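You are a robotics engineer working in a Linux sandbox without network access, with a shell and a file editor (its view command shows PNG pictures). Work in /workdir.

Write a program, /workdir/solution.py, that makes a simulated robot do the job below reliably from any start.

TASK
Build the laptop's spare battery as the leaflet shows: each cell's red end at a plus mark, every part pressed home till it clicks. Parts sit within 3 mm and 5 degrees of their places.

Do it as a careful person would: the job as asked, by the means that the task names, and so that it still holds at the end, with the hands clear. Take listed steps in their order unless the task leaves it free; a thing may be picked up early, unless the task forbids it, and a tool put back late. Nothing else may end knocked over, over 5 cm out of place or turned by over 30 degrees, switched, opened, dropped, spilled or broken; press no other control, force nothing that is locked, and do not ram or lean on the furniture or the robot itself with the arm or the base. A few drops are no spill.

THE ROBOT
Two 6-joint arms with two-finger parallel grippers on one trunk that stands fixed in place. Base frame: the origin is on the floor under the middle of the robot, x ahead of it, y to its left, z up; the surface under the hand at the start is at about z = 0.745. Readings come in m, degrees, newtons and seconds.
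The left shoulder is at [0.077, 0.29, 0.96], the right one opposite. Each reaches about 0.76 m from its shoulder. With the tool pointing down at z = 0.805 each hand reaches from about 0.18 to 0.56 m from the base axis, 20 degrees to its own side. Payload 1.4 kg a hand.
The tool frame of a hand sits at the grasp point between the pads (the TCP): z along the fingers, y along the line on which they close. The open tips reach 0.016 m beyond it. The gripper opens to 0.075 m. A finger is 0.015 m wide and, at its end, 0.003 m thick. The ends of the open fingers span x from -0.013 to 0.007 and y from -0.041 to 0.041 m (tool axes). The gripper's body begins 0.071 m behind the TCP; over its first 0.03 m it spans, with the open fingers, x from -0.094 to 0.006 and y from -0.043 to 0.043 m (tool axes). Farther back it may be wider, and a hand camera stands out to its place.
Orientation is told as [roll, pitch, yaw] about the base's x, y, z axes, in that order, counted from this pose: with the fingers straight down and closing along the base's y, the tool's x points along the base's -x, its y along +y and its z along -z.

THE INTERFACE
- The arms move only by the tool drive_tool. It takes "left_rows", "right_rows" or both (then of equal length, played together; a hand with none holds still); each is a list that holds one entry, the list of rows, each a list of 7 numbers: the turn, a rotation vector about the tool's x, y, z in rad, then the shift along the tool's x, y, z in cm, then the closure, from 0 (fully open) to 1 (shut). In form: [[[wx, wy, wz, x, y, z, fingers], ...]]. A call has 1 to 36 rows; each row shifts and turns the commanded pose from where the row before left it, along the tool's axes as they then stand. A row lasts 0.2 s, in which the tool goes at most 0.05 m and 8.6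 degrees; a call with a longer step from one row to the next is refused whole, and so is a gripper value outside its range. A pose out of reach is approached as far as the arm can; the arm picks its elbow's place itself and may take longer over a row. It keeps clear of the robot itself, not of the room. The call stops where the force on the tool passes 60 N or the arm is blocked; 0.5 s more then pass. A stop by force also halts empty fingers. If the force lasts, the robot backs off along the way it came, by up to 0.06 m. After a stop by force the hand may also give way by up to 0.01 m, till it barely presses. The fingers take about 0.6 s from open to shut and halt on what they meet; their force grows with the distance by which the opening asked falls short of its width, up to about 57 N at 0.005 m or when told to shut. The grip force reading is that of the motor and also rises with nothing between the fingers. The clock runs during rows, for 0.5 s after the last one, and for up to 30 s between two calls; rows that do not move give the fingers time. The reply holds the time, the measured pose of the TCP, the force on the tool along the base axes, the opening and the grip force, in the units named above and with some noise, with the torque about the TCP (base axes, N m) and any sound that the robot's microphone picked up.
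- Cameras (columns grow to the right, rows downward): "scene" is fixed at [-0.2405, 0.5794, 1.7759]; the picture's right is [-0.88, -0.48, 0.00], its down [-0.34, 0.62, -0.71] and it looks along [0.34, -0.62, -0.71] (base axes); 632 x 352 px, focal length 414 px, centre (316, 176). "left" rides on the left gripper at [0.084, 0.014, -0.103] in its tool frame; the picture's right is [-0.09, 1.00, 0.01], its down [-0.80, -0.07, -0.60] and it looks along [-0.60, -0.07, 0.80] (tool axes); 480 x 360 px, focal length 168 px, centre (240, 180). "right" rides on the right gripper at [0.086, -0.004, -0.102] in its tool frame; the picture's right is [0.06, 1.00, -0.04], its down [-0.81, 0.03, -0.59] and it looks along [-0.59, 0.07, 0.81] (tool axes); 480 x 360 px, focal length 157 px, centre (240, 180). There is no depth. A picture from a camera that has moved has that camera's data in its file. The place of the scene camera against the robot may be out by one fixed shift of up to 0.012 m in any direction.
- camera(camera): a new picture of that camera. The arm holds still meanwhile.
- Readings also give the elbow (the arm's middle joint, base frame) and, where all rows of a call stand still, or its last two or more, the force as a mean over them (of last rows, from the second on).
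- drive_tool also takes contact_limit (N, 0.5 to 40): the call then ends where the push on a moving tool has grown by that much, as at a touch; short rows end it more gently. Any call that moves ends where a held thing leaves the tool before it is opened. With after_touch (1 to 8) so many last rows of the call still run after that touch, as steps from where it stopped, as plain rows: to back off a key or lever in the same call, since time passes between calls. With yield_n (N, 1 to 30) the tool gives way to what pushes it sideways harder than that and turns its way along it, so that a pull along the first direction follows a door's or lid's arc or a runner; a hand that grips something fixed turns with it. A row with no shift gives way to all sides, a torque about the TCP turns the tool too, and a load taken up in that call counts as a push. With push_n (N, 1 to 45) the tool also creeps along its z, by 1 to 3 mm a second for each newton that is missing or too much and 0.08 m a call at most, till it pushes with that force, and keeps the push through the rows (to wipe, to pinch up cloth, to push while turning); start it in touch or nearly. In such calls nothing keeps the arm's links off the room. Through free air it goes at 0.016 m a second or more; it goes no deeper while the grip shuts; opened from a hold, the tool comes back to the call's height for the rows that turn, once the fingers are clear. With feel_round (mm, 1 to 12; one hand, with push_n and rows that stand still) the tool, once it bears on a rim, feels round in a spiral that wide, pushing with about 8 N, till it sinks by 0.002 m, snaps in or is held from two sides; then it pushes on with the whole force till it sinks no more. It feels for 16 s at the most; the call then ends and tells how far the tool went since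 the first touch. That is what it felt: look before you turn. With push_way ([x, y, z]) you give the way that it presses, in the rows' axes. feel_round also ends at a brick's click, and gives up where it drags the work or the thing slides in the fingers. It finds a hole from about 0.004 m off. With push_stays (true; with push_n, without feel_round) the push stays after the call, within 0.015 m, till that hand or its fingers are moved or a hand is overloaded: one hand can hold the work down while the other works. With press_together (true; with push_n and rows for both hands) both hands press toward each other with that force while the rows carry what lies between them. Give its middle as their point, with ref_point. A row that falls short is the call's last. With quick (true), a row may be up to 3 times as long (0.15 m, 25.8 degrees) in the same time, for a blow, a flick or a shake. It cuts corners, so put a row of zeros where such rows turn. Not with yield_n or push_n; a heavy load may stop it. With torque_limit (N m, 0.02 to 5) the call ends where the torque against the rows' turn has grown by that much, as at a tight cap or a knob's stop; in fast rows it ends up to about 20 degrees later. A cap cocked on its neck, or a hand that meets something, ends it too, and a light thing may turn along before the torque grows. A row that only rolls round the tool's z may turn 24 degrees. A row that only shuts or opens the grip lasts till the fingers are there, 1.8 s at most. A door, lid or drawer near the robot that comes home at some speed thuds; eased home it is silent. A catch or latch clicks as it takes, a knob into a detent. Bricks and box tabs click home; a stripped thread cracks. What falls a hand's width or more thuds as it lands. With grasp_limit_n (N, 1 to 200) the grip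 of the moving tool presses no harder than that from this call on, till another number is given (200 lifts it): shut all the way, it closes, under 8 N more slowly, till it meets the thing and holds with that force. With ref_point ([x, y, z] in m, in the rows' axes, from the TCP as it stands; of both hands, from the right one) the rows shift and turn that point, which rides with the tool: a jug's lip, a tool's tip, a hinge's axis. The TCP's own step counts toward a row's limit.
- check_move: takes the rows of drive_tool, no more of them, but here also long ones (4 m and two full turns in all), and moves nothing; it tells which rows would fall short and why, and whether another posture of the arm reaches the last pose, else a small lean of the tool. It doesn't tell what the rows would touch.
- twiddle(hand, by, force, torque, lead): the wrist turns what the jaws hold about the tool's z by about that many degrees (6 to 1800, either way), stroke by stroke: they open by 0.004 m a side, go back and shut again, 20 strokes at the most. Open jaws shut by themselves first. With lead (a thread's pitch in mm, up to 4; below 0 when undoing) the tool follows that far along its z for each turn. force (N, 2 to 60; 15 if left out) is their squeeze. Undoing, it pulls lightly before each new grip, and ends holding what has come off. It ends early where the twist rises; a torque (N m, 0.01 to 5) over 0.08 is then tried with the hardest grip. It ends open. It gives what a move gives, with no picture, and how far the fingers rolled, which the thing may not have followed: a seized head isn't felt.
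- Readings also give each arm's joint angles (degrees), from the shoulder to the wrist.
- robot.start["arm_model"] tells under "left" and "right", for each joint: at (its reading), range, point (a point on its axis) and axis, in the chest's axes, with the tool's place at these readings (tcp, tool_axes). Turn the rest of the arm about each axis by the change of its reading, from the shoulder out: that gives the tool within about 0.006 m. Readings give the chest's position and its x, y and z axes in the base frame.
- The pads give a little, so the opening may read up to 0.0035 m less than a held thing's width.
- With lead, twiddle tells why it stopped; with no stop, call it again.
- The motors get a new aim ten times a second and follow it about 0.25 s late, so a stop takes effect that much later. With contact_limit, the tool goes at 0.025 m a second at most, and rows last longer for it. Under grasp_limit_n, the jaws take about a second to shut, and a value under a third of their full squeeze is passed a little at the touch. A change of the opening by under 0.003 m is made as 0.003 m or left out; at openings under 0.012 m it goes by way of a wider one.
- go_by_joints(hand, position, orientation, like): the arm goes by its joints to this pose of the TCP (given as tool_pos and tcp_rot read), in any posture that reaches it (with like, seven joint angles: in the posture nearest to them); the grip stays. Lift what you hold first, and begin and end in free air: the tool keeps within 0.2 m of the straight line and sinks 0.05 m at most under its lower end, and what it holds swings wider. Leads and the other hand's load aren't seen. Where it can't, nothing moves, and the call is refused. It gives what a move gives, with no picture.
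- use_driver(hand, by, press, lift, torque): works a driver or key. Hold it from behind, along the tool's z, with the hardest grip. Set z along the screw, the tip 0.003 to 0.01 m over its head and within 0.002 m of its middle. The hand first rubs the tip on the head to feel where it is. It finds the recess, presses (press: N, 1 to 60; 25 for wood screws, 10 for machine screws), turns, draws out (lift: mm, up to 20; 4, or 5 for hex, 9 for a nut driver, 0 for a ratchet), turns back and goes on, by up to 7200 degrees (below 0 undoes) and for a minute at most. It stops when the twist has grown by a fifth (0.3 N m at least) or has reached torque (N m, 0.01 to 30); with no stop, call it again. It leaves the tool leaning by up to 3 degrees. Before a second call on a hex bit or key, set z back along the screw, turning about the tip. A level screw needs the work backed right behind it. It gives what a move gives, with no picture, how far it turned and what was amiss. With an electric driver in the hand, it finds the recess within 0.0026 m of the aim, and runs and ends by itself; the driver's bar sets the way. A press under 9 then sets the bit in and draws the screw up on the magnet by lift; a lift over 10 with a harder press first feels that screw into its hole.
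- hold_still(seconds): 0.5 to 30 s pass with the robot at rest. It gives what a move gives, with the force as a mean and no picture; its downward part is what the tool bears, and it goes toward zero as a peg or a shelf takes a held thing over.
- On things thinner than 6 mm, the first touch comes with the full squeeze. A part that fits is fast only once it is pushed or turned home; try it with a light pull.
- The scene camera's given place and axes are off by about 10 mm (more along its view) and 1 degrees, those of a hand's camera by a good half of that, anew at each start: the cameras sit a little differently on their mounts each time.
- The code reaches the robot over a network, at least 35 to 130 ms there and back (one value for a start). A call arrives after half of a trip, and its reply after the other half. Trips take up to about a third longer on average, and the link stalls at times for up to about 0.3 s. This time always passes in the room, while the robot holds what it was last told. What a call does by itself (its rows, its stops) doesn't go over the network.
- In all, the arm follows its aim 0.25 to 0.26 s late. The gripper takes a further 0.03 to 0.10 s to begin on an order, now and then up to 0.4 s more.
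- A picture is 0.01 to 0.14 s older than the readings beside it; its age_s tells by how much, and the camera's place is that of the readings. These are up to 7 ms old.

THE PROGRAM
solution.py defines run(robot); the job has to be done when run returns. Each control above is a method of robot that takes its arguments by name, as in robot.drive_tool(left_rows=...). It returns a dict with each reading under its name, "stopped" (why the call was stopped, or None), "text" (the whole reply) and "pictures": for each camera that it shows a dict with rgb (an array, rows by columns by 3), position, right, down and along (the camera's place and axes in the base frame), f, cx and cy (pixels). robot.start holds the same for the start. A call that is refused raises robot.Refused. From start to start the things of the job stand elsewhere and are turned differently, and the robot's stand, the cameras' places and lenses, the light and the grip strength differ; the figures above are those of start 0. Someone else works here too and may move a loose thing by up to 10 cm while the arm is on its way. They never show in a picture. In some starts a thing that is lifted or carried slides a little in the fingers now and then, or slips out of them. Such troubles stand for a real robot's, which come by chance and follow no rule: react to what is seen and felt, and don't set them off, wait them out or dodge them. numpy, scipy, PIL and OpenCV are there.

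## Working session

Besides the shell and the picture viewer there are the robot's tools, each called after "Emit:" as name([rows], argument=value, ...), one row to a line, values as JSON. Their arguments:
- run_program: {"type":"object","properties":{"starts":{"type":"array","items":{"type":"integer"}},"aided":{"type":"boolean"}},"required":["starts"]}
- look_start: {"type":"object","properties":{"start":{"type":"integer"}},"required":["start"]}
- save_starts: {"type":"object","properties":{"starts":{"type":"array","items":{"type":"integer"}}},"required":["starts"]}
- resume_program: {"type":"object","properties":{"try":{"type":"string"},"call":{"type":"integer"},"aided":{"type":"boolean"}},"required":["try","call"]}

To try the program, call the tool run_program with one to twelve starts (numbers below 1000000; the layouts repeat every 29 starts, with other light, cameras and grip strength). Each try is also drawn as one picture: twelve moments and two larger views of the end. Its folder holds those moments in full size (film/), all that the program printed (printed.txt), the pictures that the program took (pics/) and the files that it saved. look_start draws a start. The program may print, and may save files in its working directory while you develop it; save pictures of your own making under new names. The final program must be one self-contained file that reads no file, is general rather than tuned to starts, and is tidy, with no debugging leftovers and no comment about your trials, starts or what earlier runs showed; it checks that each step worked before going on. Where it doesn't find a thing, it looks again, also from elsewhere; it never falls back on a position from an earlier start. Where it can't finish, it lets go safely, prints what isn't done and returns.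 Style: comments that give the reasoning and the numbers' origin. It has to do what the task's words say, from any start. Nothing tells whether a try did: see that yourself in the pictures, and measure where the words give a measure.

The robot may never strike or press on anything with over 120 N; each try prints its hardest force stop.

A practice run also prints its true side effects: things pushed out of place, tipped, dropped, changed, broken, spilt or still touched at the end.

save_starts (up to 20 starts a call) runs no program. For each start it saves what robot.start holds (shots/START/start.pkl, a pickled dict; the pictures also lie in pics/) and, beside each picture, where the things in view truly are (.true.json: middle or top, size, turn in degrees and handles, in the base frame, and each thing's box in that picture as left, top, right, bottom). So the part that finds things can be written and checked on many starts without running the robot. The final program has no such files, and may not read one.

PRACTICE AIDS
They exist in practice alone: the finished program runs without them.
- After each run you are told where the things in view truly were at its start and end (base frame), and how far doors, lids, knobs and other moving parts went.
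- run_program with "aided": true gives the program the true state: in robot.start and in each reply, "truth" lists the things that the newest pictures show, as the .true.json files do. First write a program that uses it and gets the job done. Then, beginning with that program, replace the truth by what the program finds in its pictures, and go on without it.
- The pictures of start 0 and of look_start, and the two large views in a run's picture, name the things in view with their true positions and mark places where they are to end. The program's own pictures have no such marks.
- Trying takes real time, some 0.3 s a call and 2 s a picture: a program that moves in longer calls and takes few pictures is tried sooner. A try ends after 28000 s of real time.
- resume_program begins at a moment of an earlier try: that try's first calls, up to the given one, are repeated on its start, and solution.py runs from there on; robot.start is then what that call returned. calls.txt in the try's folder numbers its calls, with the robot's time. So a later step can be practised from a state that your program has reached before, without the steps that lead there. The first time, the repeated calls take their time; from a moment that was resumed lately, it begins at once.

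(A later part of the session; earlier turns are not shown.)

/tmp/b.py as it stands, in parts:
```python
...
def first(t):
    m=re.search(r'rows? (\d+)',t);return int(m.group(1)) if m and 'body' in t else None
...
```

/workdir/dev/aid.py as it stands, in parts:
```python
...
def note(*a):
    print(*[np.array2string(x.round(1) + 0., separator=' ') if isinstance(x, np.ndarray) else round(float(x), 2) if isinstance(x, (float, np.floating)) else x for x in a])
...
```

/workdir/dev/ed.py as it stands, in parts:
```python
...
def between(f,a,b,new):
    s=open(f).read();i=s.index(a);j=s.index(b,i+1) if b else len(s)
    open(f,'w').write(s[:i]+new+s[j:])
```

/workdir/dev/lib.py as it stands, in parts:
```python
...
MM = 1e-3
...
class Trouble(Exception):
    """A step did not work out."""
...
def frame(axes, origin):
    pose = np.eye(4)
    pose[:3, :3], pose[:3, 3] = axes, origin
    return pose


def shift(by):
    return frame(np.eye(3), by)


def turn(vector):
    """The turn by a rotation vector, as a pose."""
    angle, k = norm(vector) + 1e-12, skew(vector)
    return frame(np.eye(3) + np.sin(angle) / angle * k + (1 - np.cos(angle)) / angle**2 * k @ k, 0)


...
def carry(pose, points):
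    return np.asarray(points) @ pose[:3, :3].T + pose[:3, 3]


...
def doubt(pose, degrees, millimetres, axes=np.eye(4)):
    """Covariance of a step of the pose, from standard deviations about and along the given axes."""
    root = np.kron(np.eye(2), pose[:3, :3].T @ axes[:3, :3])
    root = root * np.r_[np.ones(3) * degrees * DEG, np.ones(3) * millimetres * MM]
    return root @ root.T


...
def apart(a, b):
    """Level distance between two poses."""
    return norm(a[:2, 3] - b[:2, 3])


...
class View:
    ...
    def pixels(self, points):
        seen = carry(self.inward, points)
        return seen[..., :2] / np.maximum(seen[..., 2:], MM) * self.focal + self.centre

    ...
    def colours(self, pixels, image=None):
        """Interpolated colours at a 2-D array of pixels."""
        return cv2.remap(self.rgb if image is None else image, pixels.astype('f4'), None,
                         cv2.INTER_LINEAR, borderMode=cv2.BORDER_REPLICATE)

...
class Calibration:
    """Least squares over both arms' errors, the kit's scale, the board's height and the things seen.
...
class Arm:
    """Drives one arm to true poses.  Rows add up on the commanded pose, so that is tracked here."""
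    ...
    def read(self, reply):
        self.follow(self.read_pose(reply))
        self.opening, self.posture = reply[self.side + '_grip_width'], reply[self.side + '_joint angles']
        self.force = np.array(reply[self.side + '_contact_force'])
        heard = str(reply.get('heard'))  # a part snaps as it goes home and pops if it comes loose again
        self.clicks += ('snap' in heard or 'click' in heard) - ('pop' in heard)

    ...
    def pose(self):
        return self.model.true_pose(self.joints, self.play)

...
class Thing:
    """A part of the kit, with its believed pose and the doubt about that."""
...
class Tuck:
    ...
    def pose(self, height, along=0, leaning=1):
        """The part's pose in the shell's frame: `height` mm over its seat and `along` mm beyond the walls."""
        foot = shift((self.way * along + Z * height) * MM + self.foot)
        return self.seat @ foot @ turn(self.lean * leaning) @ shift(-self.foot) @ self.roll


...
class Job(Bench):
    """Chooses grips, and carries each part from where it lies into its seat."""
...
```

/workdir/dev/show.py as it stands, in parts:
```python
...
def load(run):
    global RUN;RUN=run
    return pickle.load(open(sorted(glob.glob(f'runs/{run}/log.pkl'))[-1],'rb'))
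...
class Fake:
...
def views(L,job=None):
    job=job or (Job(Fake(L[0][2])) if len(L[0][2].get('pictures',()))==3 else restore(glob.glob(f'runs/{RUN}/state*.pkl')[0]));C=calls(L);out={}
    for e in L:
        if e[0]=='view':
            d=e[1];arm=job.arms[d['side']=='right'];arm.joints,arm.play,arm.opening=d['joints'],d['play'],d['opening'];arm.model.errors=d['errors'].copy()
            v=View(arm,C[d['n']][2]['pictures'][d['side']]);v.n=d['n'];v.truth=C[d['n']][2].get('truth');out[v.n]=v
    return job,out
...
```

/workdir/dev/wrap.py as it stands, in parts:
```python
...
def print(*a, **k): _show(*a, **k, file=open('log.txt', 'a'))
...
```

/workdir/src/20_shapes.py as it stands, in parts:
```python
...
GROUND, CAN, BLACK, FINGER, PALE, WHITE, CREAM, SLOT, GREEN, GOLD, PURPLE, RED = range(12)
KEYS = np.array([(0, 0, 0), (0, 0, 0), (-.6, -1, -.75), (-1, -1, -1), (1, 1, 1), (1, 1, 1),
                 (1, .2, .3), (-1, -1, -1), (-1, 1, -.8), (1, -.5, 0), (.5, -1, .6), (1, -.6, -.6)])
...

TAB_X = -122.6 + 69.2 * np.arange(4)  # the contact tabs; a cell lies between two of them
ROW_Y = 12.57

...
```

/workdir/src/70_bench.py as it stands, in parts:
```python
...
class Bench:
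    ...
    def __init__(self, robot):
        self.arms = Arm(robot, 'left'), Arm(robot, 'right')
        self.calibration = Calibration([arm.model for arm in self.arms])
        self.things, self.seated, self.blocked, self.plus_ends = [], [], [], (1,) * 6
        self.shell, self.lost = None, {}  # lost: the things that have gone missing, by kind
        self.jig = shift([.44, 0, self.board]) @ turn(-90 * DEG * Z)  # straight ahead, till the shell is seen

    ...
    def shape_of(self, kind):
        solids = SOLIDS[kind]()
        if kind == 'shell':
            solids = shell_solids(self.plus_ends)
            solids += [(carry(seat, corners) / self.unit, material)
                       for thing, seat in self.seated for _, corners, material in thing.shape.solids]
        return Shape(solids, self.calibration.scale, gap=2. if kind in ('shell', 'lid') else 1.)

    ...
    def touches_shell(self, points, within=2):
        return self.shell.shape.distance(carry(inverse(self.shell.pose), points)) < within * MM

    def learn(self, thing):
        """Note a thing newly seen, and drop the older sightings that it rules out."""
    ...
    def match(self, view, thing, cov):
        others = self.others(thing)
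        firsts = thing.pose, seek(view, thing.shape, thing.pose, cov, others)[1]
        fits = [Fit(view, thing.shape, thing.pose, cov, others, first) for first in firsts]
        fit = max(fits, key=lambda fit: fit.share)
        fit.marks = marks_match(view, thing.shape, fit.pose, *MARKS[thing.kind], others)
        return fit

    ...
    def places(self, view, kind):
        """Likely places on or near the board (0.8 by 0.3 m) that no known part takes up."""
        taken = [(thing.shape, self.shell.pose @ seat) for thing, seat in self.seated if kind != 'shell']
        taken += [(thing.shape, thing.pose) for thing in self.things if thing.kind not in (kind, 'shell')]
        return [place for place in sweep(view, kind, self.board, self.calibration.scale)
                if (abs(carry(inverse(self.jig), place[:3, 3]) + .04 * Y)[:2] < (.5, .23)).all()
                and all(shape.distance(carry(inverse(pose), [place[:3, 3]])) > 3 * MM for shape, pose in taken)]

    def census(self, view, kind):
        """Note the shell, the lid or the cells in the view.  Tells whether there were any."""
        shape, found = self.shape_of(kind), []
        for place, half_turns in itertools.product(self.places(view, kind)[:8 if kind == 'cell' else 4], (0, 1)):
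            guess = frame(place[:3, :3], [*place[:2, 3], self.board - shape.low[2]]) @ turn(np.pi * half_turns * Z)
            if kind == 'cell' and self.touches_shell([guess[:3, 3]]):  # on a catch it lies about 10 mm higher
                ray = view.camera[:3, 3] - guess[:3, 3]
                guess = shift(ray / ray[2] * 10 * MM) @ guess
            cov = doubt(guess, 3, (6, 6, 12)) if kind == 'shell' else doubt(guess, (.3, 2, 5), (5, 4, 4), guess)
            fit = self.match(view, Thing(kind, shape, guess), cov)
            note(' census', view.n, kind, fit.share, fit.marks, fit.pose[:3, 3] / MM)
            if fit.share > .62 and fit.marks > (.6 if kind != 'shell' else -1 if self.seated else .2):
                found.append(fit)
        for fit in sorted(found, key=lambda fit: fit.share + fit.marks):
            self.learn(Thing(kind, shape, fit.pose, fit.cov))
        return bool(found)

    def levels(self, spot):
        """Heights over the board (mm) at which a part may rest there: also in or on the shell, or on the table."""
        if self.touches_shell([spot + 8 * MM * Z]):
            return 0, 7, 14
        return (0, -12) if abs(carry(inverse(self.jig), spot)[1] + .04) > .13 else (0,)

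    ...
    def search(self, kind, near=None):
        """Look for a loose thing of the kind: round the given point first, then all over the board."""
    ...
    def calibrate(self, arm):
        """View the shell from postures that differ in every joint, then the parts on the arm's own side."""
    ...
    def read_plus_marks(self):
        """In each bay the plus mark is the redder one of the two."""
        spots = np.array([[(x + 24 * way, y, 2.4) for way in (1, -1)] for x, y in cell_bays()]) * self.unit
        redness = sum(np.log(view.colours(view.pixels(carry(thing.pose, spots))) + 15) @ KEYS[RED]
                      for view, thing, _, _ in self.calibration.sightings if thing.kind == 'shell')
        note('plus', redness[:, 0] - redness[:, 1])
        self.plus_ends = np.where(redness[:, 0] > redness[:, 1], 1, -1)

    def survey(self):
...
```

```bash
cd /workdir; cat src/40_model.py; cat src/50_arm.py
```

```text
# ---------------------------------------------------------------- arm model and calibration

class ArmModel:
    """Kinematics of one arm (lengths and ranges from its arm_model), with the errors of its readings."""

    LIMITS = np.array([(-148, 173), (-88, 118), (35, 175), (-88, 88), (2, 178), (-118, 118)]) * DEG
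    UPPER_ARM, FOREARM, ELBOW_KINK = .264, np.hypot(.06, .245), np.arctan2(.06, .245)
    STIFFNESS = np.array([80, 80, 80, 10, 10, 10])  # N m per radian, from forces read against deflections
    MOST_LEAD = 28 * DEG  # with a joint about 30 degrees behind its aim, the arm counts as blocked
    # The unknown errors: the camera's mount (turn, shift), the joints' zeros, the sag of joints 2
    # to 6 per metre of the hand's overhang, and the play in joint 1.  Their usual values and spreads:
    USUAL = np.r_[np.zeros(12), 1.3, 0, 7, 9, 4, -.1] * DEG
    SPREAD = np.r_[[.4 * DEG] * 3, 3 * MM, 3 * MM, 6 * MM,
                   np.array([1, .5, .5, 2.5, 2.5, 2.5, .8, .7, 2.5, 2.5, 3, .07]) * DEG]

    def __init__(self, sign, told_mount):
        self.sign, self.told_mount, self.errors = sign, told_mount, self.USUAL.copy()
        self.base = np.array([.06, .3 * sign, .96])
        self.pivots = self.base + [(0, 0, 0), (.02, 0, 0), (.02, 0, .264),
                                   (-.04, 0, .509), (-.04, 0, .583), (-.04, 0, .583)]
        self.axes = np.array([-sign * Z, Y, Y, Y, -sign * X, Y])
        self.tool = frame(np.c_[X, sign * Z, -sign * Y], self.base + (.004, -.1664 * sign, .583))

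    @property
    def mount(self):
        return stepped(self.told_mount, self.errors[:6])

    def forward(self, joints):
        """The tool's pose, and each joint's screw axis in the base frame."""
        pose, screws = np.eye(4), []
        for pivot, axis, angle in zip(self.pivots, self.axes, joints):
            way = pose[:3, :3] @ axis
            screws.append([*way, *skew(carry(pose, pivot)) @ way])
            link = turn(axis * angle)
            link[:3, 3] = pivot - link[:3, :3] @ pivot
            pose = pose @ link
        return pose @ self.tool, np.array(screws).T

    def backward(self, pose):
        """The joint angles for a tool pose, elbow up; out of reach they lie beyond the limits."""
        wrist = carry(pose, (-.044, 0, -.1664)) - self.base
        swing = heading(wrist)
        x, y, z = (turn(-swing * Z) @ pose)[:3, :3].T
        pitch = np.arctan2(z[0], z[2]) % (2 * np.pi)
        fifth = np.array([np.cos(pitch), 0, -np.sin(pitch)])  # the axis of joint 5
        out, up = norm(wrist[:2]) - .02 - .074 * np.sin(pitch), wrist[2] - .074 * np.cos(pitch)
        a, b = self.UPPER_ARM, self.FOREARM
        bend = np.arccos(np.clip((out**2 + up**2 - a**2 - b**2) / (2 * a * b), -1, 1))
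        shoulder = np.arctan2(out, up) - np.arctan2(b * np.sin(bend), a + b * np.cos(bend))
        elbow = bend + self.ELBOW_KINK
        return np.array([-self.sign * swing, shoulder, elbow, pitch - shoulder - elbow,
                         np.arccos(np.clip(-self.sign * z[1], -1, 1)), np.arctan2(self.sign * y @ fifth, x @ fifth)])

    def within_limits(self, pose):
        """The pose, drawn in level if it is out of reach, and with all joints in their ranges."""
        inward = (self.base - pose[:3, 3]) * (1, 1, 0)
        for _ in range(60):
            if self.backward(pose)[2] >= self.LIMITS[2, 0]:
                break
            pose = shift(inward / norm(inward) * MM) @ pose
        return self.forward(np.clip(self.backward(pose), *self.LIMITS.T))[0]

    def torques(self, joints, point, force):
        """The torque that a force at a point of the tool has on each joint."""
        pose, screws = self.forward(joints)
        return (np.cross(screws[:3].T, carry(pose, point)) + screws[3:].T) @ force

    def lead(self, joints, force):
        """How far ahead each soft joint has to be aimed for the fingertips to press with that force."""
        return self.torques(joints, TIP * Z, force) / self.STIFFNESS

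    def hardest_push(self, pose):
        return self.MOST_LEAD / abs(self.lead(self.backward(pose), -Z)).max()

    def error_terms(self, joints, play):
        """How each joint's true angle depends on the errors other than the mount's."""
        overhang = self.torques(joints, (-.034, 0, -.123), -Z)  # about the middle of the hand's mass
        return np.c_[np.eye(6), np.diag(overhang)[:, 1:], np.eye(6)[0] * play]

    def true_pose(self, joints, play):
        return self.forward(joints + self.error_terms(joints, play) @ self.errors[6:])[0]

    def reading_for(self, pose):
        """Where the tool has to be read to be truly at the pose."""
        joints = self.backward(pose)
        return self.forward(joints - self.error_terms(joints - self.errors[6:12], 0) @ self.errors[6:])[0]

    def margin(self, pose):
        """Degrees left to the nearest joint limit."""
        joints = self.backward(pose) - self.errors[6:12]
        return np.minimum(joints - self.LIMITS[:, 0], self.LIMITS[:, 1] - joints).min() / DEG

    def camera_slopes(self, view):
        """The motion of the view's camera, in the base frame, for a unit of each error."""
        terms = self.error_terms(view.joints, view.play)
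        return np.c_[adjoint(view.camera), self.forward(view.joints + terms @ self.errors[6:])[1] @ terms]


class Calibration:
    """Least squares over both arms' errors, the kit's scale, the board's height and the things seen.

    A thing at rest has to come out at the same place from whichever side and posture it is seen.
    """

    def __init__(self, models):
        self.models, self.scale, self.board = models, 1., .757  # the board is 12 mm thick, the table at 0.745
        self.sightings, self.finger_fits = [], {}

    def add(self, view, thing, fit):
        local = view.inward @ fit.pose
        local[:3, 3] /= thing.shape.scale
        self.sightings.append((view, thing, local, fit.information))

    def add_fingers(self, view, fit):
        self.finger_fits[view.arm.model] = view.inward @ fit.pose, fit.information

    def equations(self):
        """Yields (miss, its weight, its slopes by unknown, whether it may be plain wrong)."""
        yield np.array([self.scale - 1]), np.eye(1) / .05**2, {'scale': np.eye(1)}, False
        yield np.array([self.board - .757]), np.eye(1) / .01**2, {'board': np.eye(1)}, False
        for model in self.models:
            yield model.errors - model.USUAL, np.diag(model.SPREAD**-2), {model: np.eye(18)}, False
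        for model, (local, information) in self.finger_fits.items():
            slopes = {model: np.c_[adjoint(model.mount), np.zeros((6, 12))]}
            loose = np.linalg.inv(information + np.eye(6)) + doubt(np.eye(4), .3, .1)
            yield step_between(np.eye(4), model.mount @ local), np.linalg.inv(loose), slopes, False
        for view, thing, local, information in self.sightings:
            seen = view.camera @ frame(local[:3, :3], local[:3, 3] * self.scale)
            by_arm = adjoint(inverse(thing.pose)) @ view.arm.model.camera_slopes(view)
            slopes = {view.arm.model: by_arm, thing: -np.eye(6),
                      'scale': np.r_[0, 0, 0, local[:3, :3].T @ local[:3, 3]][:, None]}
            jitter = by_arm[:, 6:12] * .06 * DEG  # what the model leaves unexplained in each joint
            loose = np.linalg.inv(information + np.eye(6)) + jitter @ jitter.T
            yield step_between(thing.pose, seen), np.linalg.inv(loose), slopes, True
        for thing in self.things():  # most things lie level on the board, a few on its rails
            up, foot = thing.pose[2, :3], thing.shape.low[2] / thing.shape.scale
            yield up[:2], np.eye(2) / (.3 * DEG)**2, {thing: np.c_[skew(up)[:2], np.zeros((2, 3))]}, True
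            slopes = {thing: np.r_[0, 0, 0, up][None], 'board': -np.eye(1), 'scale': np.eye(1) * foot}
            spread = (4 if thing.kind == 'shell' else .4) * MM
            yield np.array([thing.pose[2, 3] + foot * self.scale - self.board]), np.eye(1) / spread**2, slopes, True

    def things(self):
        return list(dict.fromkeys(thing for _, thing, _, _ in self.sightings))

    def solve(self, rounds=3):
        sizes = {'scale': 1, 'board': 1, **{model: 18 for model in self.models}, **{t: 6 for t in self.things()}}
        ends = np.cumsum(list(sizes.values()))
        where = {key: slice(end - size, end) for (key, size), end in zip(sizes.items(), ends)}
        for _ in range(rounds):
            normal, pull = np.zeros((ends[-1], ends[-1])), np.zeros(ends[-1])
            for miss, weight, slopes, fallible in self.equations():
                slope = np.zeros((len(miss), ends[-1]))
                for key, part in slopes.items():
                    slope[:, where[key]] = part
                weight = weight / (1 + fallible * (miss @ weight @ miss) / (3 * len(miss)))
                normal += slope.T @ weight @ slope
                pull -= slope.T @ weight @ miss
            step = np.linalg.solve(normal, pull)
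            self.scale += step[0]
            self.board += step[1]
            for model in self.models:
                model.errors += step[where[model]]
            for thing in self.things():
                thing.pose = stepped(thing.pose, step[where[thing]])
            for view in {view for view, _, _, _ in self.sightings}:
                view.place()


# ---------------------------------------------------------------- moving an arm

OPEN = .075


@functools.lru_cache(64)
def hand_points(opening):
    """Points in tool axes that outline the fingers, the gripper's body and the camera."""
    fingers = [(x, side * (opening / MM / 2 + y), z) for z, near, thick, far in FINGER_SECTIONS
               for x, y in ((near, 0), (near, thick), ((near + far) / 2, thick / 2), (far, 0)) for side in (1, -1)]
    wide = max(45, opening / MM / 2 + 24)  # the fingers' slides stand out when they are open
    body = block((-94, -44, 6), (-wide, -15, 15, wide), (-71,), FINGER)[0]
    camera = block((60, 115), (-35, 0, 35), (-125, -85), FINGER)[0]
    return np.vstack([fingers, body, camera]) * MM


class Arm:
    """Drives one arm to true poses.  Rows add up on the commanded pose, so that is tracked here."""

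    def __init__(self, robot, side):
        self.robot, self.side, self.sign = robot, side, 1 if side == 'left' else -1
        self.command = self.read_pose(robot.start)
        self.model = ArmModel(self.sign, inverse(self.command) @ self.told_camera(robot.start['pictures'][side]))
        self.joints, self.play, self.closure = self.model.backward(self.command), 0., 0.
        self.clicks, self.parked, self.astray = 0, False, False
        self.held = self.grip = self.hold = None  # the thing in the fingers, the grip on it, its pose in tool axes
        self.read(robot.start)

    def read_pose(self, reply):
        axes = Rotation.from_euler('xyz', reply[self.side + '_tcp_rot'], degrees=True).as_matrix()
        return frame(axes, reply[self.side + '_tool_pos']) @ FINGERS_DOWN

    @staticmethod
    def told_camera(picture):
        axes = Rotation.from_matrix(np.c_[picture['right'], picture['down'], picture['along']])
        return frame(axes.as_matrix(), picture['position'])

    def follow(self, reading):
        joints = self.model.backward(reading)
        self.play = np.clip(self.play + (joints[0] - self.joints[0]) / (.12 * DEG), -1, 1)
        self.reading, self.joints = reading, joints

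    def read(self, reply):
        self.follow(self.read_pose(reply))
        self.opening, self.posture = reply[self.side + '_grip_width'], reply[self.side + '_joint angles']
        self.force = np.array(reply[self.side + '_contact_force'])
        heard = str(reply.get('heard'))  # a part snaps as it goes home and pops if it comes loose again
        self.clicks += ('snap' in heard or 'click' in heard) - ('pop' in heard)

    @property
    def pose(self):
        return self.model.true_pose(self.joints, self.play)

    def outline(self, pose, opening=None):
        """Points round the hand and its load, with the tool at that pose."""
        load = carry(self.hold, self.held.shape.corners) if self.held else np.zeros((0, 3))
        return carry(pose, np.vstack([hand_points(round(opening or self.opening, 3)), load]))

    def body_gap(self, pose, opening=None):
        """Millimetres to spare toward the beam that carries the arms, and their bases, as mapped with check_move."""
        points = self.outline(pose, opening)
        if points[:, 0].min() < .22:  # the robot keeps its readings 35 mm off; the true hand may come a little nearer
            points = np.vstack([points + 12 * MM * X, self.outline(self.model.reading_for(pose), opening)])
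        points[:, 1] = abs(points[:, 1])
        beam = norm(np.maximum(points - (.13, .44, .86), 0), axis=1) - .035
        base = norm(points[:, :2] - (.06, .3), axis=1) - .08
        return np.min([beam, base, points[:, 0] - .11]) / MM

    def look(self):
        picture = self.robot.camera(camera=self.side)['pictures'][self.side]
        self.follow(self.told_camera(picture) @ inverse(self.model.told_mount))
        if self.held:
            self.held.pose = self.pose @ self.hold
        return View(self, picture)

    def drive(self, commands, **options):
        """Play commanded poses, one to a row where a row (8.6 degrees, 0.05 m) is long enough."""
        path = [self.command]
        for command in map(self.model.within_limits, commands):
            path += straight(path[-1], command, 8.5 * DEG, .049)
        for first in range(0, len(path) - 1, 36):
            poses = path[first:first + 37]
            rows = [[*(step_between(a, b) * (1, 1, 1, 100, 100, 100)).tolist(), self.closure]
                    for a, b in zip(poses, poses[1:])]
            try:
                reply = self.robot.drive_tool(**{self.side + '_rows': [rows]}, **options)
            except self.robot.Refused as refusal:
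                raise Trouble(str(refusal))
            self.read(reply)
            self.command = poses[-1]
            if reply['stopped'] or 'short by' in reply['text']:
                self.reset_command()
                if reply['stopped'] or norm(step_between(self.reading, path[-1])[3:]) > .03:
                    raise Trouble(reply['stopped'] or f'the {self.side} arm could not reach')
                return

    def reset_command(self):
        """After a stop or a shortfall the robot's own command is unknown.  A move by joints sets it afresh."""
        self.command, self.astray = self.model.within_limits(self.reading), True
        angles = Rotation.from_matrix((self.command @ FINGERS_DOWN)[:3, :3]).as_euler('xyz', degrees=True)
        with contextlib.suppress(self.robot.Refused):
            reply = self.robot.go_by_joints(hand=self.side, position=self.command[:3, 3].tolist(),
                                            orientation=angles.tolist(), like=list(self.posture))
            self.read(reply)
            self.astray = bool(reply['stopped'])
        note('  reset', self.astray, self.force)

    def line(self, goal):
        self.drive(straight(self.command, self.model.reading_for(goal), 8 * DEG, .015))

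    def nudge(self, by, twist=np.zeros(3), pace=.004):
        """Shift and turn from the present command, in base axes, by `pace` metres to a row."""
        self.drive(straight(self.command, shift(by) @ turned(self.command, twist), 8 * DEG, pace))

    def steer(self, goal, touch=4):
        """One closed-loop step: never upward, nor downward against `touch` N (free air reads up to 2 N).

        The joints move in jerks of about 1 mm, hence the low gain.
        """
        pose = self.pose
        twist, by = step_between(pose, goal).reshape(2, 3) @ pose[:3, :3].T
        self.nudge(by * (.6, .6, by[2] < 0 and self.force[2] < touch), twist * .6)

    def descend(self, goal, heights):
        """Come down on the goal in steps; going one way, the joints stay on one side of their friction."""
        for height in heights:
            self.steer(raised(goal, height))

    def settle(self, goal, within):
        """Steer until the tool is no more than `within` mm beside the goal, and about as low."""
        for _ in range(8):
            if apart(self.pose, goal) > within * MM or self.pose[2, 3] > goal[2, 3] + MM:
                self.steer(goal)

    def lower(self, goal):
        """Go down along the vertical through the goal till something stops the tool; it then bears a few newtons."""
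        heights = [self.pose[2, 3]]
        while len(heights) < 4 or heights[-4] - heights[-1] > 1.5 * MM:
            self.steer(raised(goal, (heights[-1] - goal[2, 3]) / MM - 3), 12)
            heights.append(self.pose[2, 3])
            if self.force[2] > 6 and heights[-2] - heights[-1] < MM or heights[-1] < goal[2, 3] - 6 * MM:
                return
        for _ in range(4):
            if self.force[2] < 3.5:  # stretched out, the arm gives 4 mm for each newton
                self.nudge(-5 * MM * Z)

    def push(self, newtons, aside=0):
        """From a touch, press down, and with a force `aside`."""
        start, lead = self.model.backward(self.command), self.model.lead(self.joints, aside - newtons * Z)
        end = self.joints + lead * min(1, self.model.MOST_LEAD / abs(lead).max())
        count = int(abs(end - start).max() / (1.5 * DEG)) + 2
        shares = np.minimum(1, np.arange(1, count + 4) / count)  # the last rows give the force time to build up
        self.drive([self.model.forward(start + (end - start) * share)[0] for share in shares])

    def ease_off(self):
        """End a push without pulling, which could undo a catch.  The links spring back, so it takes some rounds."""
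        for _ in range(3):
            self.push(2)
            if self.force[2] < 5:
                break

    def level(self, goal):
        """Turn about the fingertips to the goal's axes, bearing down as before."""
        for _ in range(2):
            twist = self.pose[:3, :3] @ step_between(self.pose, goal)[:3]
            self.nudge(-np.cross(twist, TIP * self.pose[:3, 2]), twist, pace=.0005)

    def withdraw(self, millimetres, way=Z):
        """Rise until the tool has truly risen: the joints give about 8 mm before they turn back."""
        if self.force[2] > 3:
            self.ease_off()
        top = self.pose[2, 3] + millimetres * MM
        for _ in range(10):
            if top - self.pose[2, 3] < 2 * MM:
                return
            self.nudge(way * max(top - self.pose[2, 3], 4 * MM), pace=.008)
        raise Trouble(f'the {self.side} hand does not rise')

    def creep_up(self, millimetres):
        top = self.pose[2, 3] + millimetres * MM
        for _ in range(12):
            if self.pose[2, 3] < top:
                self.nudge(1.5 * MM * Z)

    def swing(self, goal, room):
        """Go through free air on an arc round the shoulder, so that the wrist turns the way it can.

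        Where `room(pose)` falls below zero on the way, the arc is drawn toward the middle of the reach.
        """
        def polar(pose):
            offset = pose[:3, 3] - self.model.base
            yaw = heading(np.cross(pose[:3, 1], Z))
            lean = step_between(turn(yaw * Z), pose @ FINGERS_DOWN)[:3]
            return np.r_[heading(offset), norm(offset[:2]), offset[2], wrapped(yaw - heading(offset)), lean]

        def on_arc(share, pull):
            around, out, up, yaw, *lean = start + (end - start) * share
            out += pull * min(1, 4 * share, 4 - 4 * share) * (.36 - out)
            return (shift(self.model.base) @ turn(around * Z) @ shift((out, 0, up))
                    @ turn(yaw * Z) @ turn(np.array(lean)) @ FINGERS_DOWN)

        if self.astray:
            self.reset_command()
        start, end = polar(self.command), polar(self.model.reading_for(goal))
        arcs = {pull: [on_arc(share, pull) for share in np.linspace(0, 1, 21)] for pull in (0, .3, .6, 1)}
        pull = max(arcs, key=lambda pull: min(0, *map(room, arcs[pull][2:-2])))
        steps = np.array([step_between(a, b) for a, b in zip(arcs[pull], arcs[pull][1:])])
        rows = len(steps) * max(norm(steps[:, :3], axis=1).max() / (7.5 * DEG), norm(steps[:, 3:], axis=1).max() / .035)
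        speeds = np.r_[.3, .7, np.ones(int(rows)), .7, .3, 0]
        self.drive([on_arc(share, pull) for share in np.cumsum(speeds) / speeds.sum()])

    def set_opening(self, opening, **options):
        closure = float(np.clip(1 - opening / OPEN, 0, 1))
        if closure != self.closure:
            self.closure = closure
            self.drive([self.command] * 4, **options)
```

```bash
cd /workdir; cat dev/build.sh dev/final.sh dev/s.sh; cat dev/wrap.py | head -90; cat dev/ed.py; ls runs | awk -F_ '{print $1}' | uniq -c | tail -15; df -h /workdir | tail -1
```

```text
#!/bin/bash
# usage: build.sh [extra files...]  -> lib.py and solution.py (dev build)
cd /workdir
cat src/*.py dev/aid.py > dev/lib.py
cat src/*.py dev/aid.py "$@" dev/wrap.py > solution.py
python3 -m py_compile solution.py
#!/bin/bash
cd /workdir
cat src/*.py | grep -v 'note(' > solution.py
python3 -m py_compile solution.py && wc -l solution.py && awk 'length>120{print FILENAME": "FNR": "length}' solution.py; grep -n "tell(\|checkpoint\|ROBOT\|view\.n\b\| U\b" solution.py
#!/bin/bash
cd /workdir; for d in runs/$1_*; do echo "--- $d"; grep "TROUBLE\|Stopped\|built\|pop\|thud\|Error\|reset\|short by" $d/log.txt | sed 's/; the commanded.*//' | cut -c1-170; grep "=====" $d/log.txt | awk '{printf "%s ", $(NF-2)}'; echo; done


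# ======== development wrapper
import pickle, time, traceback, builtins
np.set_printoptions(suppress=True, linewidth=200)
_LOG = []
_show = builtins.print
def print(*a, **k): _show(*a, **k, file=open('log.txt', 'a'))
class _Proxy:
    def __init__(s, r): s.r = r; s.start = r.start; s.Refused = r.Refused; s.n = 0; s.last = r.start; _LOG.append(('start', {}, r.start))
    def __getattr__(s, name):
        def call(**k):
            r = getattr(s.r, name)(**k); s.n += 1; _LOG.append((name, k, r)); s.last = r
            ex = [l for l in r['text'].split('\n') if l and not l.startswith(('left_', 'right_', 'time', 'chest', 'stops so far')) and 'allow a turn' not in l]
            if ex and name != 'camera': print('   [%d]' % s.n, ex)
            return r
        return call
_look = Arm.look
def _look2(s):
    v = _look(s); v.n = s.robot.n; _LOG.append(('view', dict(n=v.n, side=s.side, joints=v.joints, play=v.play, opening=s.opening, errors=s.model.errors.copy()), None)); return v
Arm.look = _look2
_fit = Fit.__init__
def _fit2(s, view, shape, guess, cov, others=(), *a, **k):
    _fit(s, view, shape, guess, cov, others, *a, **k)
    _LOG.append(('fit', dict(n=getattr(view, 'n', -1), size=(shape.high - shape.low) / shape.scale, scale=shape.scale, guess=guess, cov=cov, pose=s.pose, share=s.share, camera=view.camera, tool=view.tool, others=[((o.high - o.low) / o.scale, p) for o, p in others]), None))
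Fit.__init__ = _fit2
_run = globals().get('experiment', run)
def run(robot):
    global ROBOT
    t = time.process_time(); ROBOT = _Proxy(robot)
    try: _run(ROBOT)
    except Exception: print('\n'.join(l for l in traceback.format_exc().split('\n') if '^^' not in l)[-600:]); _show(traceback.format_exc()[-120:])
    finally: pickle.dump(_LOG, open('log.pkl', 'wb')); print('cpu', round(time.process_time() - t), JOB and checkpoint(JOB))
def sub(f,*pairs):
    s=open(f).read()
    for a,b in zip(pairs[::2],pairs[1::2]):
        assert s.count(a)==1,(s.count(a),a)
        s=s.replace(a,b)
    open(f,'w').write(s)
def between(f,a,b,new):
    s=open(f).read();i=s.index(a);j=s.index(b,i+1) if b else len(s)
    open(f,'w').write(s[:i]+new+s[j:])
      8 033
      1 034
      8 035
      6 036
      1 037
      1 038
      8 039
      8 040
     12 041
      1 042
      1 043
      1 044
     12 045
     12 046
     12 047
/dev/vda        252G   19G   64G  23% /
```

```bash
cd /workdir; cat > /tmp/e.py <<'EOF'
from dev.ed import *
between('src/70_bench.py', '    def census(self', '    def levels(self', '''    def either_way(self, view, kind, shape, guess):
        """Fits of a long thing that lies about there, one for each way round."""
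        cov = doubt(guess, 3, (6, 6, 12)) if kind == 'shell' else doubt(guess, (.3, 2, 5), (5, 4, 4), guess)
        return [self.match(view, Thing(kind, shape, guess @ turn(angle * Z)), cov) for angle in (0, np.pi)]

    def census(self, view, kind):
        """Note the shell, the lid or the cells in the view.  Tells whether there were any."""
        def merit(fit):
            return fit.share + fit.marks

        def least_marks(fit):
            """Once parts are in the shell, they may hide its marks; it is then known by its place as well."""
            return .6 if kind != 'shell' else -1 if self.seated and apart(fit.pose, self.jig) < .15 else .2

        shape, fits = self.shape_of(kind), []
        for place in self.places(view, kind)[:8 if kind == 'cell' else 4]:
            guess = frame(place[:3, :3], [*place[:2, 3], self.board - shape.low[2]])
            if kind == 'cell' and self.touches_shell([guess[:3, 3]]):  # on a catch it lies about 10 mm higher
                ray = view.camera[:3, 3] - guess[:3, 3]
                guess = shift(ray / ray[2] * 10 * MM) @ guess
            fits += self.either_way(view, kind, shape, guess)
        if kind == 'shell' and fits:  # its bays look alike, and a lid in line with it seems to lengthen it
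            best = max(fits, key=merit).pose
            for bays in np.arange(-4, 5) / 3:
                fits += self.either_way(view, kind, shape, best @ shift(bays * BAY * self.unit * X))
        for fit in fits: note(' census', view.n, kind, fit.share, fit.marks, fit.pose[:3, 3] / MM)
        found = [fit for fit in fits if fit.share > .62 and fit.marks > least_marks(fit)]
        for fit in sorted(found, key=merit):
            self.learn(Thing(kind, shape, fit.pose, fit.cov))
        return bool(found)

''')
sub('src/20_shapes.py', '''TAB_X = -122.6 + 69.2 * np.arange(4)  # the contact tabs; a cell lies between two of them
ROW_Y = 12.57''', '''BAY, ROW_Y = 69.2, 12.57
TAB_X = -122.6 + BAY * np.arange(4)  # the contact tabs; a cell lies between two of them''')
sub('src/70_bench.py', '''        self.arms = Arm(robot, 'left'), Arm(robot, 'right')
        self.calibration = Calibration([arm.model for arm in self.arms])
''', '''        self.arms = Arm(robot, 'left'), Arm(robot, 'right')
        self.calibration = Calibration([arm.model for arm in self.arms])
''',
'''        """In each bay the plus mark is the redder one of the two."""''',
'''        """In each bay the plus mark is the redder one of the two.  Tells whether that was plain in all of them."""''',
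'''        note('plus', redness[:, 0] - redness[:, 1])
        self.plus_ends = np.where(redness[:, 0] > redness[:, 1], 1, -1)
''', '''        leads = redness @ (1, -1)
        note('plus', leads)
        self.plus_ends = np.where(leads > 0, 1, -1)
        return abs(leads).min() > .3 * abs(leads).max()
''',
'''        redness = sum(np.log(view.colours(view.pixels(carry(thing.pose, spots))) + 15) @ KEYS[RED]
                      for view, thing, _, _ in self.calibration.sightings if thing.kind == 'shell')
''','''        redness = np.zeros((6, 2))
        for view, thing, _, _ in self.calibration.sightings:
            if thing is self.shell:
                redness += np.log(view.colours(view.pixels(carry(thing.pose, spots))) + 15) @ KEYS[RED]
''')
EOF
python3 -c "exec(open('/tmp/e.py').read())"; grep -n "def survey" -A 16 src/70_bench.py; cat dev/aid.py
```

```text
294:    def survey(self):
295-        self.search('shell', self.jig[:3, 3])
296-        self.jig = self.shell.pose
297-        for arm in self.arms:
298-            self.calibrate(arm)
299-            self.jig = self.shell.pose
300-        self.read_plus_marks()
301-        for thing in self.things:
302-            thing.shape = self.shape_of(thing.kind)
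303-        for kind in ('guard board', 'connector'):  # found now, so that nothing gets set down on them
304-            with contextlib.suppress(Trouble):
305-                self.search(kind)
306-
307-


# ======== aided helpers
import pickle
NAMES = {'battery cell': 'cell', 'guard board': 'guard board', 'battery connector': 'connector', 'battery lid': 'lid', 'battery shell': 'shell'}
U = np.repeat([DEG, MM], 3)
ROBOT = None
def note(*a):
    print(*[np.array2string(x.round(1) + 0., separator=' ') if isinstance(x, np.ndarray) else round(float(x), 2) if isinstance(x, (float, np.floating)) else x for x in a])
def true_of(kind, near):
    T = [t for t in ROBOT.last.get('truth', []) if NAMES.get(t['name']) == kind]
    return min(T, key=lambda t: norm(np.array(t['centre']) - near[:3, 3])) if T else None
def tell(job, thing, local):
    sh = ROBOT and true_of('shell', job.shell.pose)
    if not sh: return ''
    W = shift(np.array(sh['centre']) - Z * 8.75 * job.unit) @ turn(sh['yaw'] * DEG * Z) @ local
    t = true_of(thing.kind, W)
    if not t: return ''
    return 'TRUE %s yaw %d tilt %d sh %d %d' % ((carry(inverse(W), t['centre']) / MM).round(1), t['yaw'] - sh['yaw'], t['tilt'], sh['centre'][2] * 1000, sh['tilt'])
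class _P(pickle.Pickler):
    def persistent_id(s, o):
        if o is ROBOT and o is not None: return 'ROBOT'
        return o.__name__ if isinstance(o, type) and globals().get(o.__name__) is o else None
class _UP(pickle.Unpickler):
    def persistent_load(s, n): return globals()[n]
JOB = None
def checkpoint(job):
    global JOB; JOB = job
    s = job.calibration.sightings
    if job.seated: job.calibration.sightings = []
    _P(open('state%d.pkl' % ROBOT.n, 'wb')).dump(job)
    job.calibration.sightings = s
    return 'call %d t %d' % (ROBOT.n, ROBOT.last.get('time', 0))
def restore(f): return _UP(open(f, 'rb') if isinstance(f, str) else f).load()
```

```bash
cd /workdir; cat > /tmp/e.py <<'EOF'
from dev.ed import *
sub('src/70_bench.py', '''            if thing is self.shell:
''', '''            if thing.kind == 'shell' and apart(thing.pose, self.shell.pose) < .02:
''',
'''        self.plus_ends = np.where(leads > 0, 1, -1)
        return abs(leads).min() > .3 * abs(leads).max()
''', '''        plain = abs(leads).min() > .3 * abs(leads).max()
        if plain:
            self.plus_ends = np.sign(leads)
        return plain
''',
'''        self.search('shell', self.jig[:3, 3])
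        self.jig = self.shell.pose
        for arm in self.arms:
            self.calibrate(arm)
            self.jig = self.shell.pose
        self.read_plus_marks()
''', '''        for _ in range(2):  # a bay without a plus mark means that the shell's place has been mistaken
            self.things, self.calibration.sightings = [], []
            self.search('shell', self.jig[:3, 3])
            self.jig = self.shell.pose
            for arm in self.arms:
                self.calibrate(arm)
                self.jig = self.shell.pose
            if self.read_plus_marks():
                break
        else:
            raise Trouble('the plus marks could not be read')
''')
EOF
python3 -c "exec(open('/tmp/e.py').read())"; dev/build.sh
cat > dev/sh1.py <<'EOF'
from dev.show import *
import dev.lib as lib, time
lib.note=lambda *a:None
for d in sorted(glob.glob('runs/04[1567]_*')):
    run=d.split('/')[1];L=load(run);job=Job(Fake(L[0][2]));job,V=views(L,job);v=V[min(V)]
    job2=Job(Fake(L[0][2]));v.arm=job2.arms[v.arm.side=='right'];v.place()
    fits=[];ew=job2.either_way
    def ew2(*a):
        r=ew(*a);fits.extend(r);return r
    job2.either_way=ew2
    t=time.time();ok=job2.census(v,'shell')
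    T=[t for t in v.truth if t['name']=='battery shell'][0]
    fits.sort(key=lambda f:-f.share-f.marks);b=fits[0];s=next(f for f in fits if apart(f.pose,b.pose)>.02 or f.pose[:3,0]@b.pose[:3,0]<0)
    print(run,ok,((b.pose[:3,3]-T['centre'])/MM).round(0),'%.2f %.2f | %.2f %.2f'%(b.share,b.marks,s.share,s.marks),round(apart(s.pose,b.pose)/MM),'%.1fs'%(time.time()-t))
EOF
python3 -m dev.sh1
```

```text
041_start0 True [ -2. -14.  -2.] 0.91 0.71 | 0.70 0.57 10 5.6s
041_start15 True [ 0. 12. -8.] 0.93 0.78 | 0.67 0.59 69 5.5s
041_start30 True [  4.  -8. -27.] 0.95 0.70 | 0.78 0.67 11 5.3s
041_start31 True [ -7.  17. -11.] 0.88 0.77 | 0.70 0.65 11 5.8s
041_start32 True [ -4. -19. -17.] 0.90 0.81 | 0.69 0.73 9 5.8s
041_start33 True [  8. -24. -18.] 0.76 0.82 | 0.54 0.63 68 5.3s
041_start34 False [145. 297. -10.] 0.19 0.42 | 0.16 0.45 12 4.9s
041_start35 True [-11.  -6. -21.] 0.88 0.88 | 0.77 0.87 69 4.7s
041_start36 False [   7. -252.   -6.] 0.92 0.00 | 0.91 0.00 50 3.9s
041_start37 True [ 18. -22. -26.] 0.87 0.78 | 0.68 0.62 11 5.3s
041_start38 True [  6. -15. -26.] 0.87 0.82 | 0.71 0.69 12 5.1s
041_start44 True [-13.  11.  -2.] 0.86 0.83 | 0.68 0.62 12 4.9s
045_start15 True [-0. 12. -8.] 0.93 0.78 | 0.67 0.57 69 5.0s
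045_start39 True [  9. -15. -20.] 0.90 0.73 | 0.73 0.69 13 5.2s
045_start40 True [ -4.   8. -34.] 0.80 0.82 | 0.65 0.66 12 5.1s
045_start41 True [ 18.  23. -30.] 0.91 0.74 | 0.84 0.62 69 4.9s
045_start42 True [  6. -13. -10.] 0.86 0.85 | 0.63 0.64 70 5.3s
045_start43 True [  8. -17. -26.] 0.89 0.82 | 0.69 0.61 70 5.1s
045_start45 True [  5.  -5. -41.] 0.88 0.83 | 0.68 0.66 69 5.5s
045_start46 True [  3.  -7. -13.] 0.88 0.74 | 0.73 0.60 10 5.5s
045_start47 True [ 16.  -8. -23.] 0.87 0.78 | 0.72 0.69 10 5.8s
045_start48 True [-11.  11. -15.] 0.95 0.65 | 0.75 0.63 69 5.5s
045_start58 True [  6. -19.  -3.] 0.85 0.78 | 0.65 0.64 9 6.0s
045_start59 True [ 12.  -9. -35.] 0.95 0.80 | 0.75 0.56 17 5.4s
046_start60 True [-18.   5.  -8.] 0.88 0.82 | 0.70 0.64 10 5.3s
046_start61 True [ -4. -14. -28.] 0.90 0.83 | 0.72 0.52 10 5.2s
046_start62 True [ 13. -30. -21.] 0.87 0.79 | 0.70 0.72 11 5.5s
046_start63 True [ -1.  -1. -30.] 0.93 0.82 | 0.73 0.66 70 5.0s
046_start64 True [  2.  -9. -18.] 0.96 0.81 | 0.72 0.65 69 5.3s
046_start65 True [-3. -0. -8.] 0.80 0.81 | 0.64 0.61 71 5.2s
046_start66 True [ 12. -16. -26.] 0.89 0.80 | 0.69 0.75 11 5.4s
046_start67 True [-9. -2.  4.] 0.97 0.76 | 0.74 0.56 10 5.4s
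046_start68 True [ 18. -23. -39.] 0.88 0.80 | 0.72 0.73 12 5.5s
046_start69 True [ -4.  -4. -42.] 0.85 0.81 | 0.69 0.74 11 5.2s
046_start70 True [ 17.  15. -33.] 0.80 0.78 | 0.59 0.65 9 5.2s
046_start72 True [  9. -23. -21.] 0.84 0.83 | 0.67 0.67 71 5.3s
047_start60 True [-18.   5.  -8.] 0.88 0.81 | 0.71 0.63 11 5.4s
047_start65 True [-3. -0. -8.] 0.80 0.81 | 0.64 0.61 71 5.3s
047_start71 True [ 10. -15. -13.] 0.92 0.85 | 0.65 0.65 70 5.7s
047_start73 True [-10.  17. -12.] 0.89 0.82 | 0.66 0.71 14 5.3s
047_start74 True [  5. -12. -33.] 0.90 0.81 | 0.65 0.66 70 5.5s
047_start75 True [-3.  4. -6.] 0.81 0.81 | 0.64 0.67 12 5.5s
047_start76 True [ 10. -10. -17.] 0.82 0.77 | 0.68 0.67 11 5.6s
047_start77 True [ -1.  13. -22.] 0.93 0.74 | 0.70 0.65 70 5.4s
047_start87 True [-11. -10.   4.] 0.97 0.79 | 0.72 0.65 10 5.6s
047_start88 True [ 12.  -5. -30.] 0.88 0.81 | 0.65 0.69 8 5.8s
047_start89 True [  1.   4. -26.] 0.83 0.81 | 0.69 0.67 12 6.0s
047_start90 True [ -3.  -9. -14.] 0.93 0.76 | 0.73 0.53 69 5.6s
```

```bash
cd /workdir; head -22 runs/041_start34/log.txt; head -22 runs/041_start36/log.txt; RAW=1 python3 -m dev.show 041_start34 3 2 >/dev/null; cp v/a.png v/b.png; RAW=1 python3 -m dev.show 041_start36 3 2 > /dev/null; python3 -c "
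import cv2,numpy as np
a,b=cv2.imread('v/a.png'),cv2.imread('v/b.png');cv2.imwrite('v/a.png',np.hstack([b[:,:960],a[:,:960]]))"
```

```text
 census 3 shell 0.64 -0.06 [381.6 -65.9 727.8]
 census 3 shell 0.59 -0.03 [381.6 -65.1 728.5]
 census 3 shell 0.28 -0.05 [362.2  26.1 742.4]
 census 3 shell 0.22 -0.07 [362.9  15.  755.8]
 census 3 shell 0.2 0.01 [462.3 289.1 766.3]
 census 3 shell 0.24 0.25 [472.8 287.4 756.7]
 census 3 shell 0.19 0.42 [520.2 218.2 755.5]
 census 3 shell 0.19 -0.12 [523.6 216.7 766.9]
 census 5 shell 0.6 -0.06 [383.6 -61.9 731.9]
 census 5 shell 0.85 0.78 [383.2 -85.4 726.8]
 census 5 shell 0.33 -0.0 [ 390.4 -119.2  764.3]
 census 5 shell 0.28 0.07 [ 399.1 -118.1  765. ]
 census 5 shell 0.48 -0.04 [387.5  -4.  733.3]
 census 5 shell 0.57 0.52 [387.6 -15.8 729.9]
 census 5 shell 0.26 -0.16 [495.1 316.6 732.5]
 census 5 shell 0.26 0.11 [494.3 315.5 759.1]
 sight 7 shell 0.79 0.8
 sight 9 shell 0.81 0.79
 sight 11 shell 0.83 0.76
 sight 13 shell 0.77 0.77
 sight 15 shell 0.75 0.82
 sight 17 shell 0.7 0.79
 census 3 shell 0.8 -0.02 [385.  -76.8 731.5]
 census 3 shell 0.68 -0.09 [383.8 -89.2 732.1]
 census 3 shell 0.64 0.0 [ 374.  -350.6  776.1]
 census 3 shell 0.6 0.0 [ 380.3 -345.2  781.7]
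 census 3 shell 0.88 0.0 [ 314.7 -335.8  774.3]
 census 3 shell 0.75 -0.0 [ 311.2 -332.8  778.6]
 census 3 shell 0.34 -0.03 [370.3  -2.4 736.5]
 census 3 shell 0.29 -0.04 [375.8 -17.5 749.6]
 census 5 shell 0.71 0.01 [384.9 -99.6 735.7]
 census 5 shell 0.81 0.66 [ 383.2 -113.1  736.5]
 census 5 shell 0.8 0.01 [ 383.6 -383.5  761. ]
 census 5 shell 0.82 -0.0 [ 383.6 -381.1  763.7]
 census 5 shell 0.32 -0.01 [384.7 -12.1 743.6]
 census 5 shell 0.33 0.02 [369.7 -11.8 779.5]
 census 5 shell 0.34 -0.03 [ 401.6 -128.1  753.9]
 census 5 shell 0.3 0.12 [ 399.7 -130.9  771.4]
 sight 7 shell 0.88 0.79
 sight 9 shell 0.89 0.74
 sight 11 shell 0.92 0.76
 sight 14 shell 0.88 0.77
 sight 16 shell 0.9 0.82
 sight 18 shell 0.81 0.78
```

View /workdir/v/a.png

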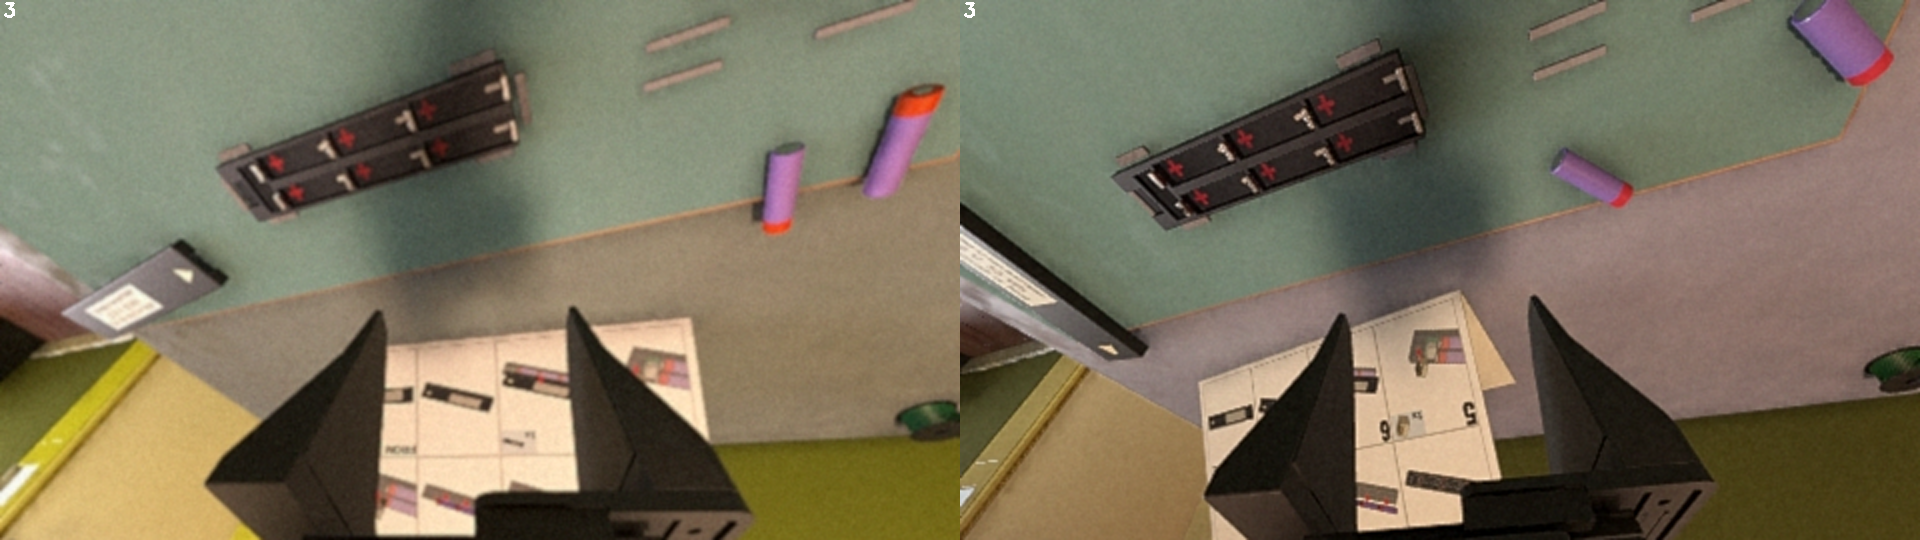

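```bash
cd /workdir; cat > /tmp/e.py <<'EOF'
from dev.ed import *
sub('src/70_bench.py', '''        if kind == 'shell' and fits:  # its bays look alike, and a lid in line with it seems to lengthen it
            best = max(fits, key=merit).pose
            for bays in np.arange(-4, 5) / 3:
                fits += self.either_way(view, kind, shape, best @ shift(bays * BAY * self.unit * X))
''', '''            first = max(fits[-2:], key=lambda fit: fit.share)
            if kind == 'shell' and first.share > .4:  # its bays look alike, and a lid in line seems to lengthen it
                for bays in np.arange(-4, 5) / 3:
                    fits += self.either_way(view, kind, shape, first.pose @ shift(bays * BAY * self.unit * X))
''', '''        def merit(fit):
            return fit.share + fit.marks

''', '', "sorted(found, key=merit)", "sorted(found, key=lambda fit: fit.share + fit.marks)")
EOF
python3 -c "exec(open('/tmp/e.py').read())"; dev/build.sh; python3 -m dev.sh1 | awk '{print}' | cut -c1-80 | paste - - 
```

```text
Still running in the background as job /tmp/bash_jobs.1000/105fd7f3314a (pid 13182).
```

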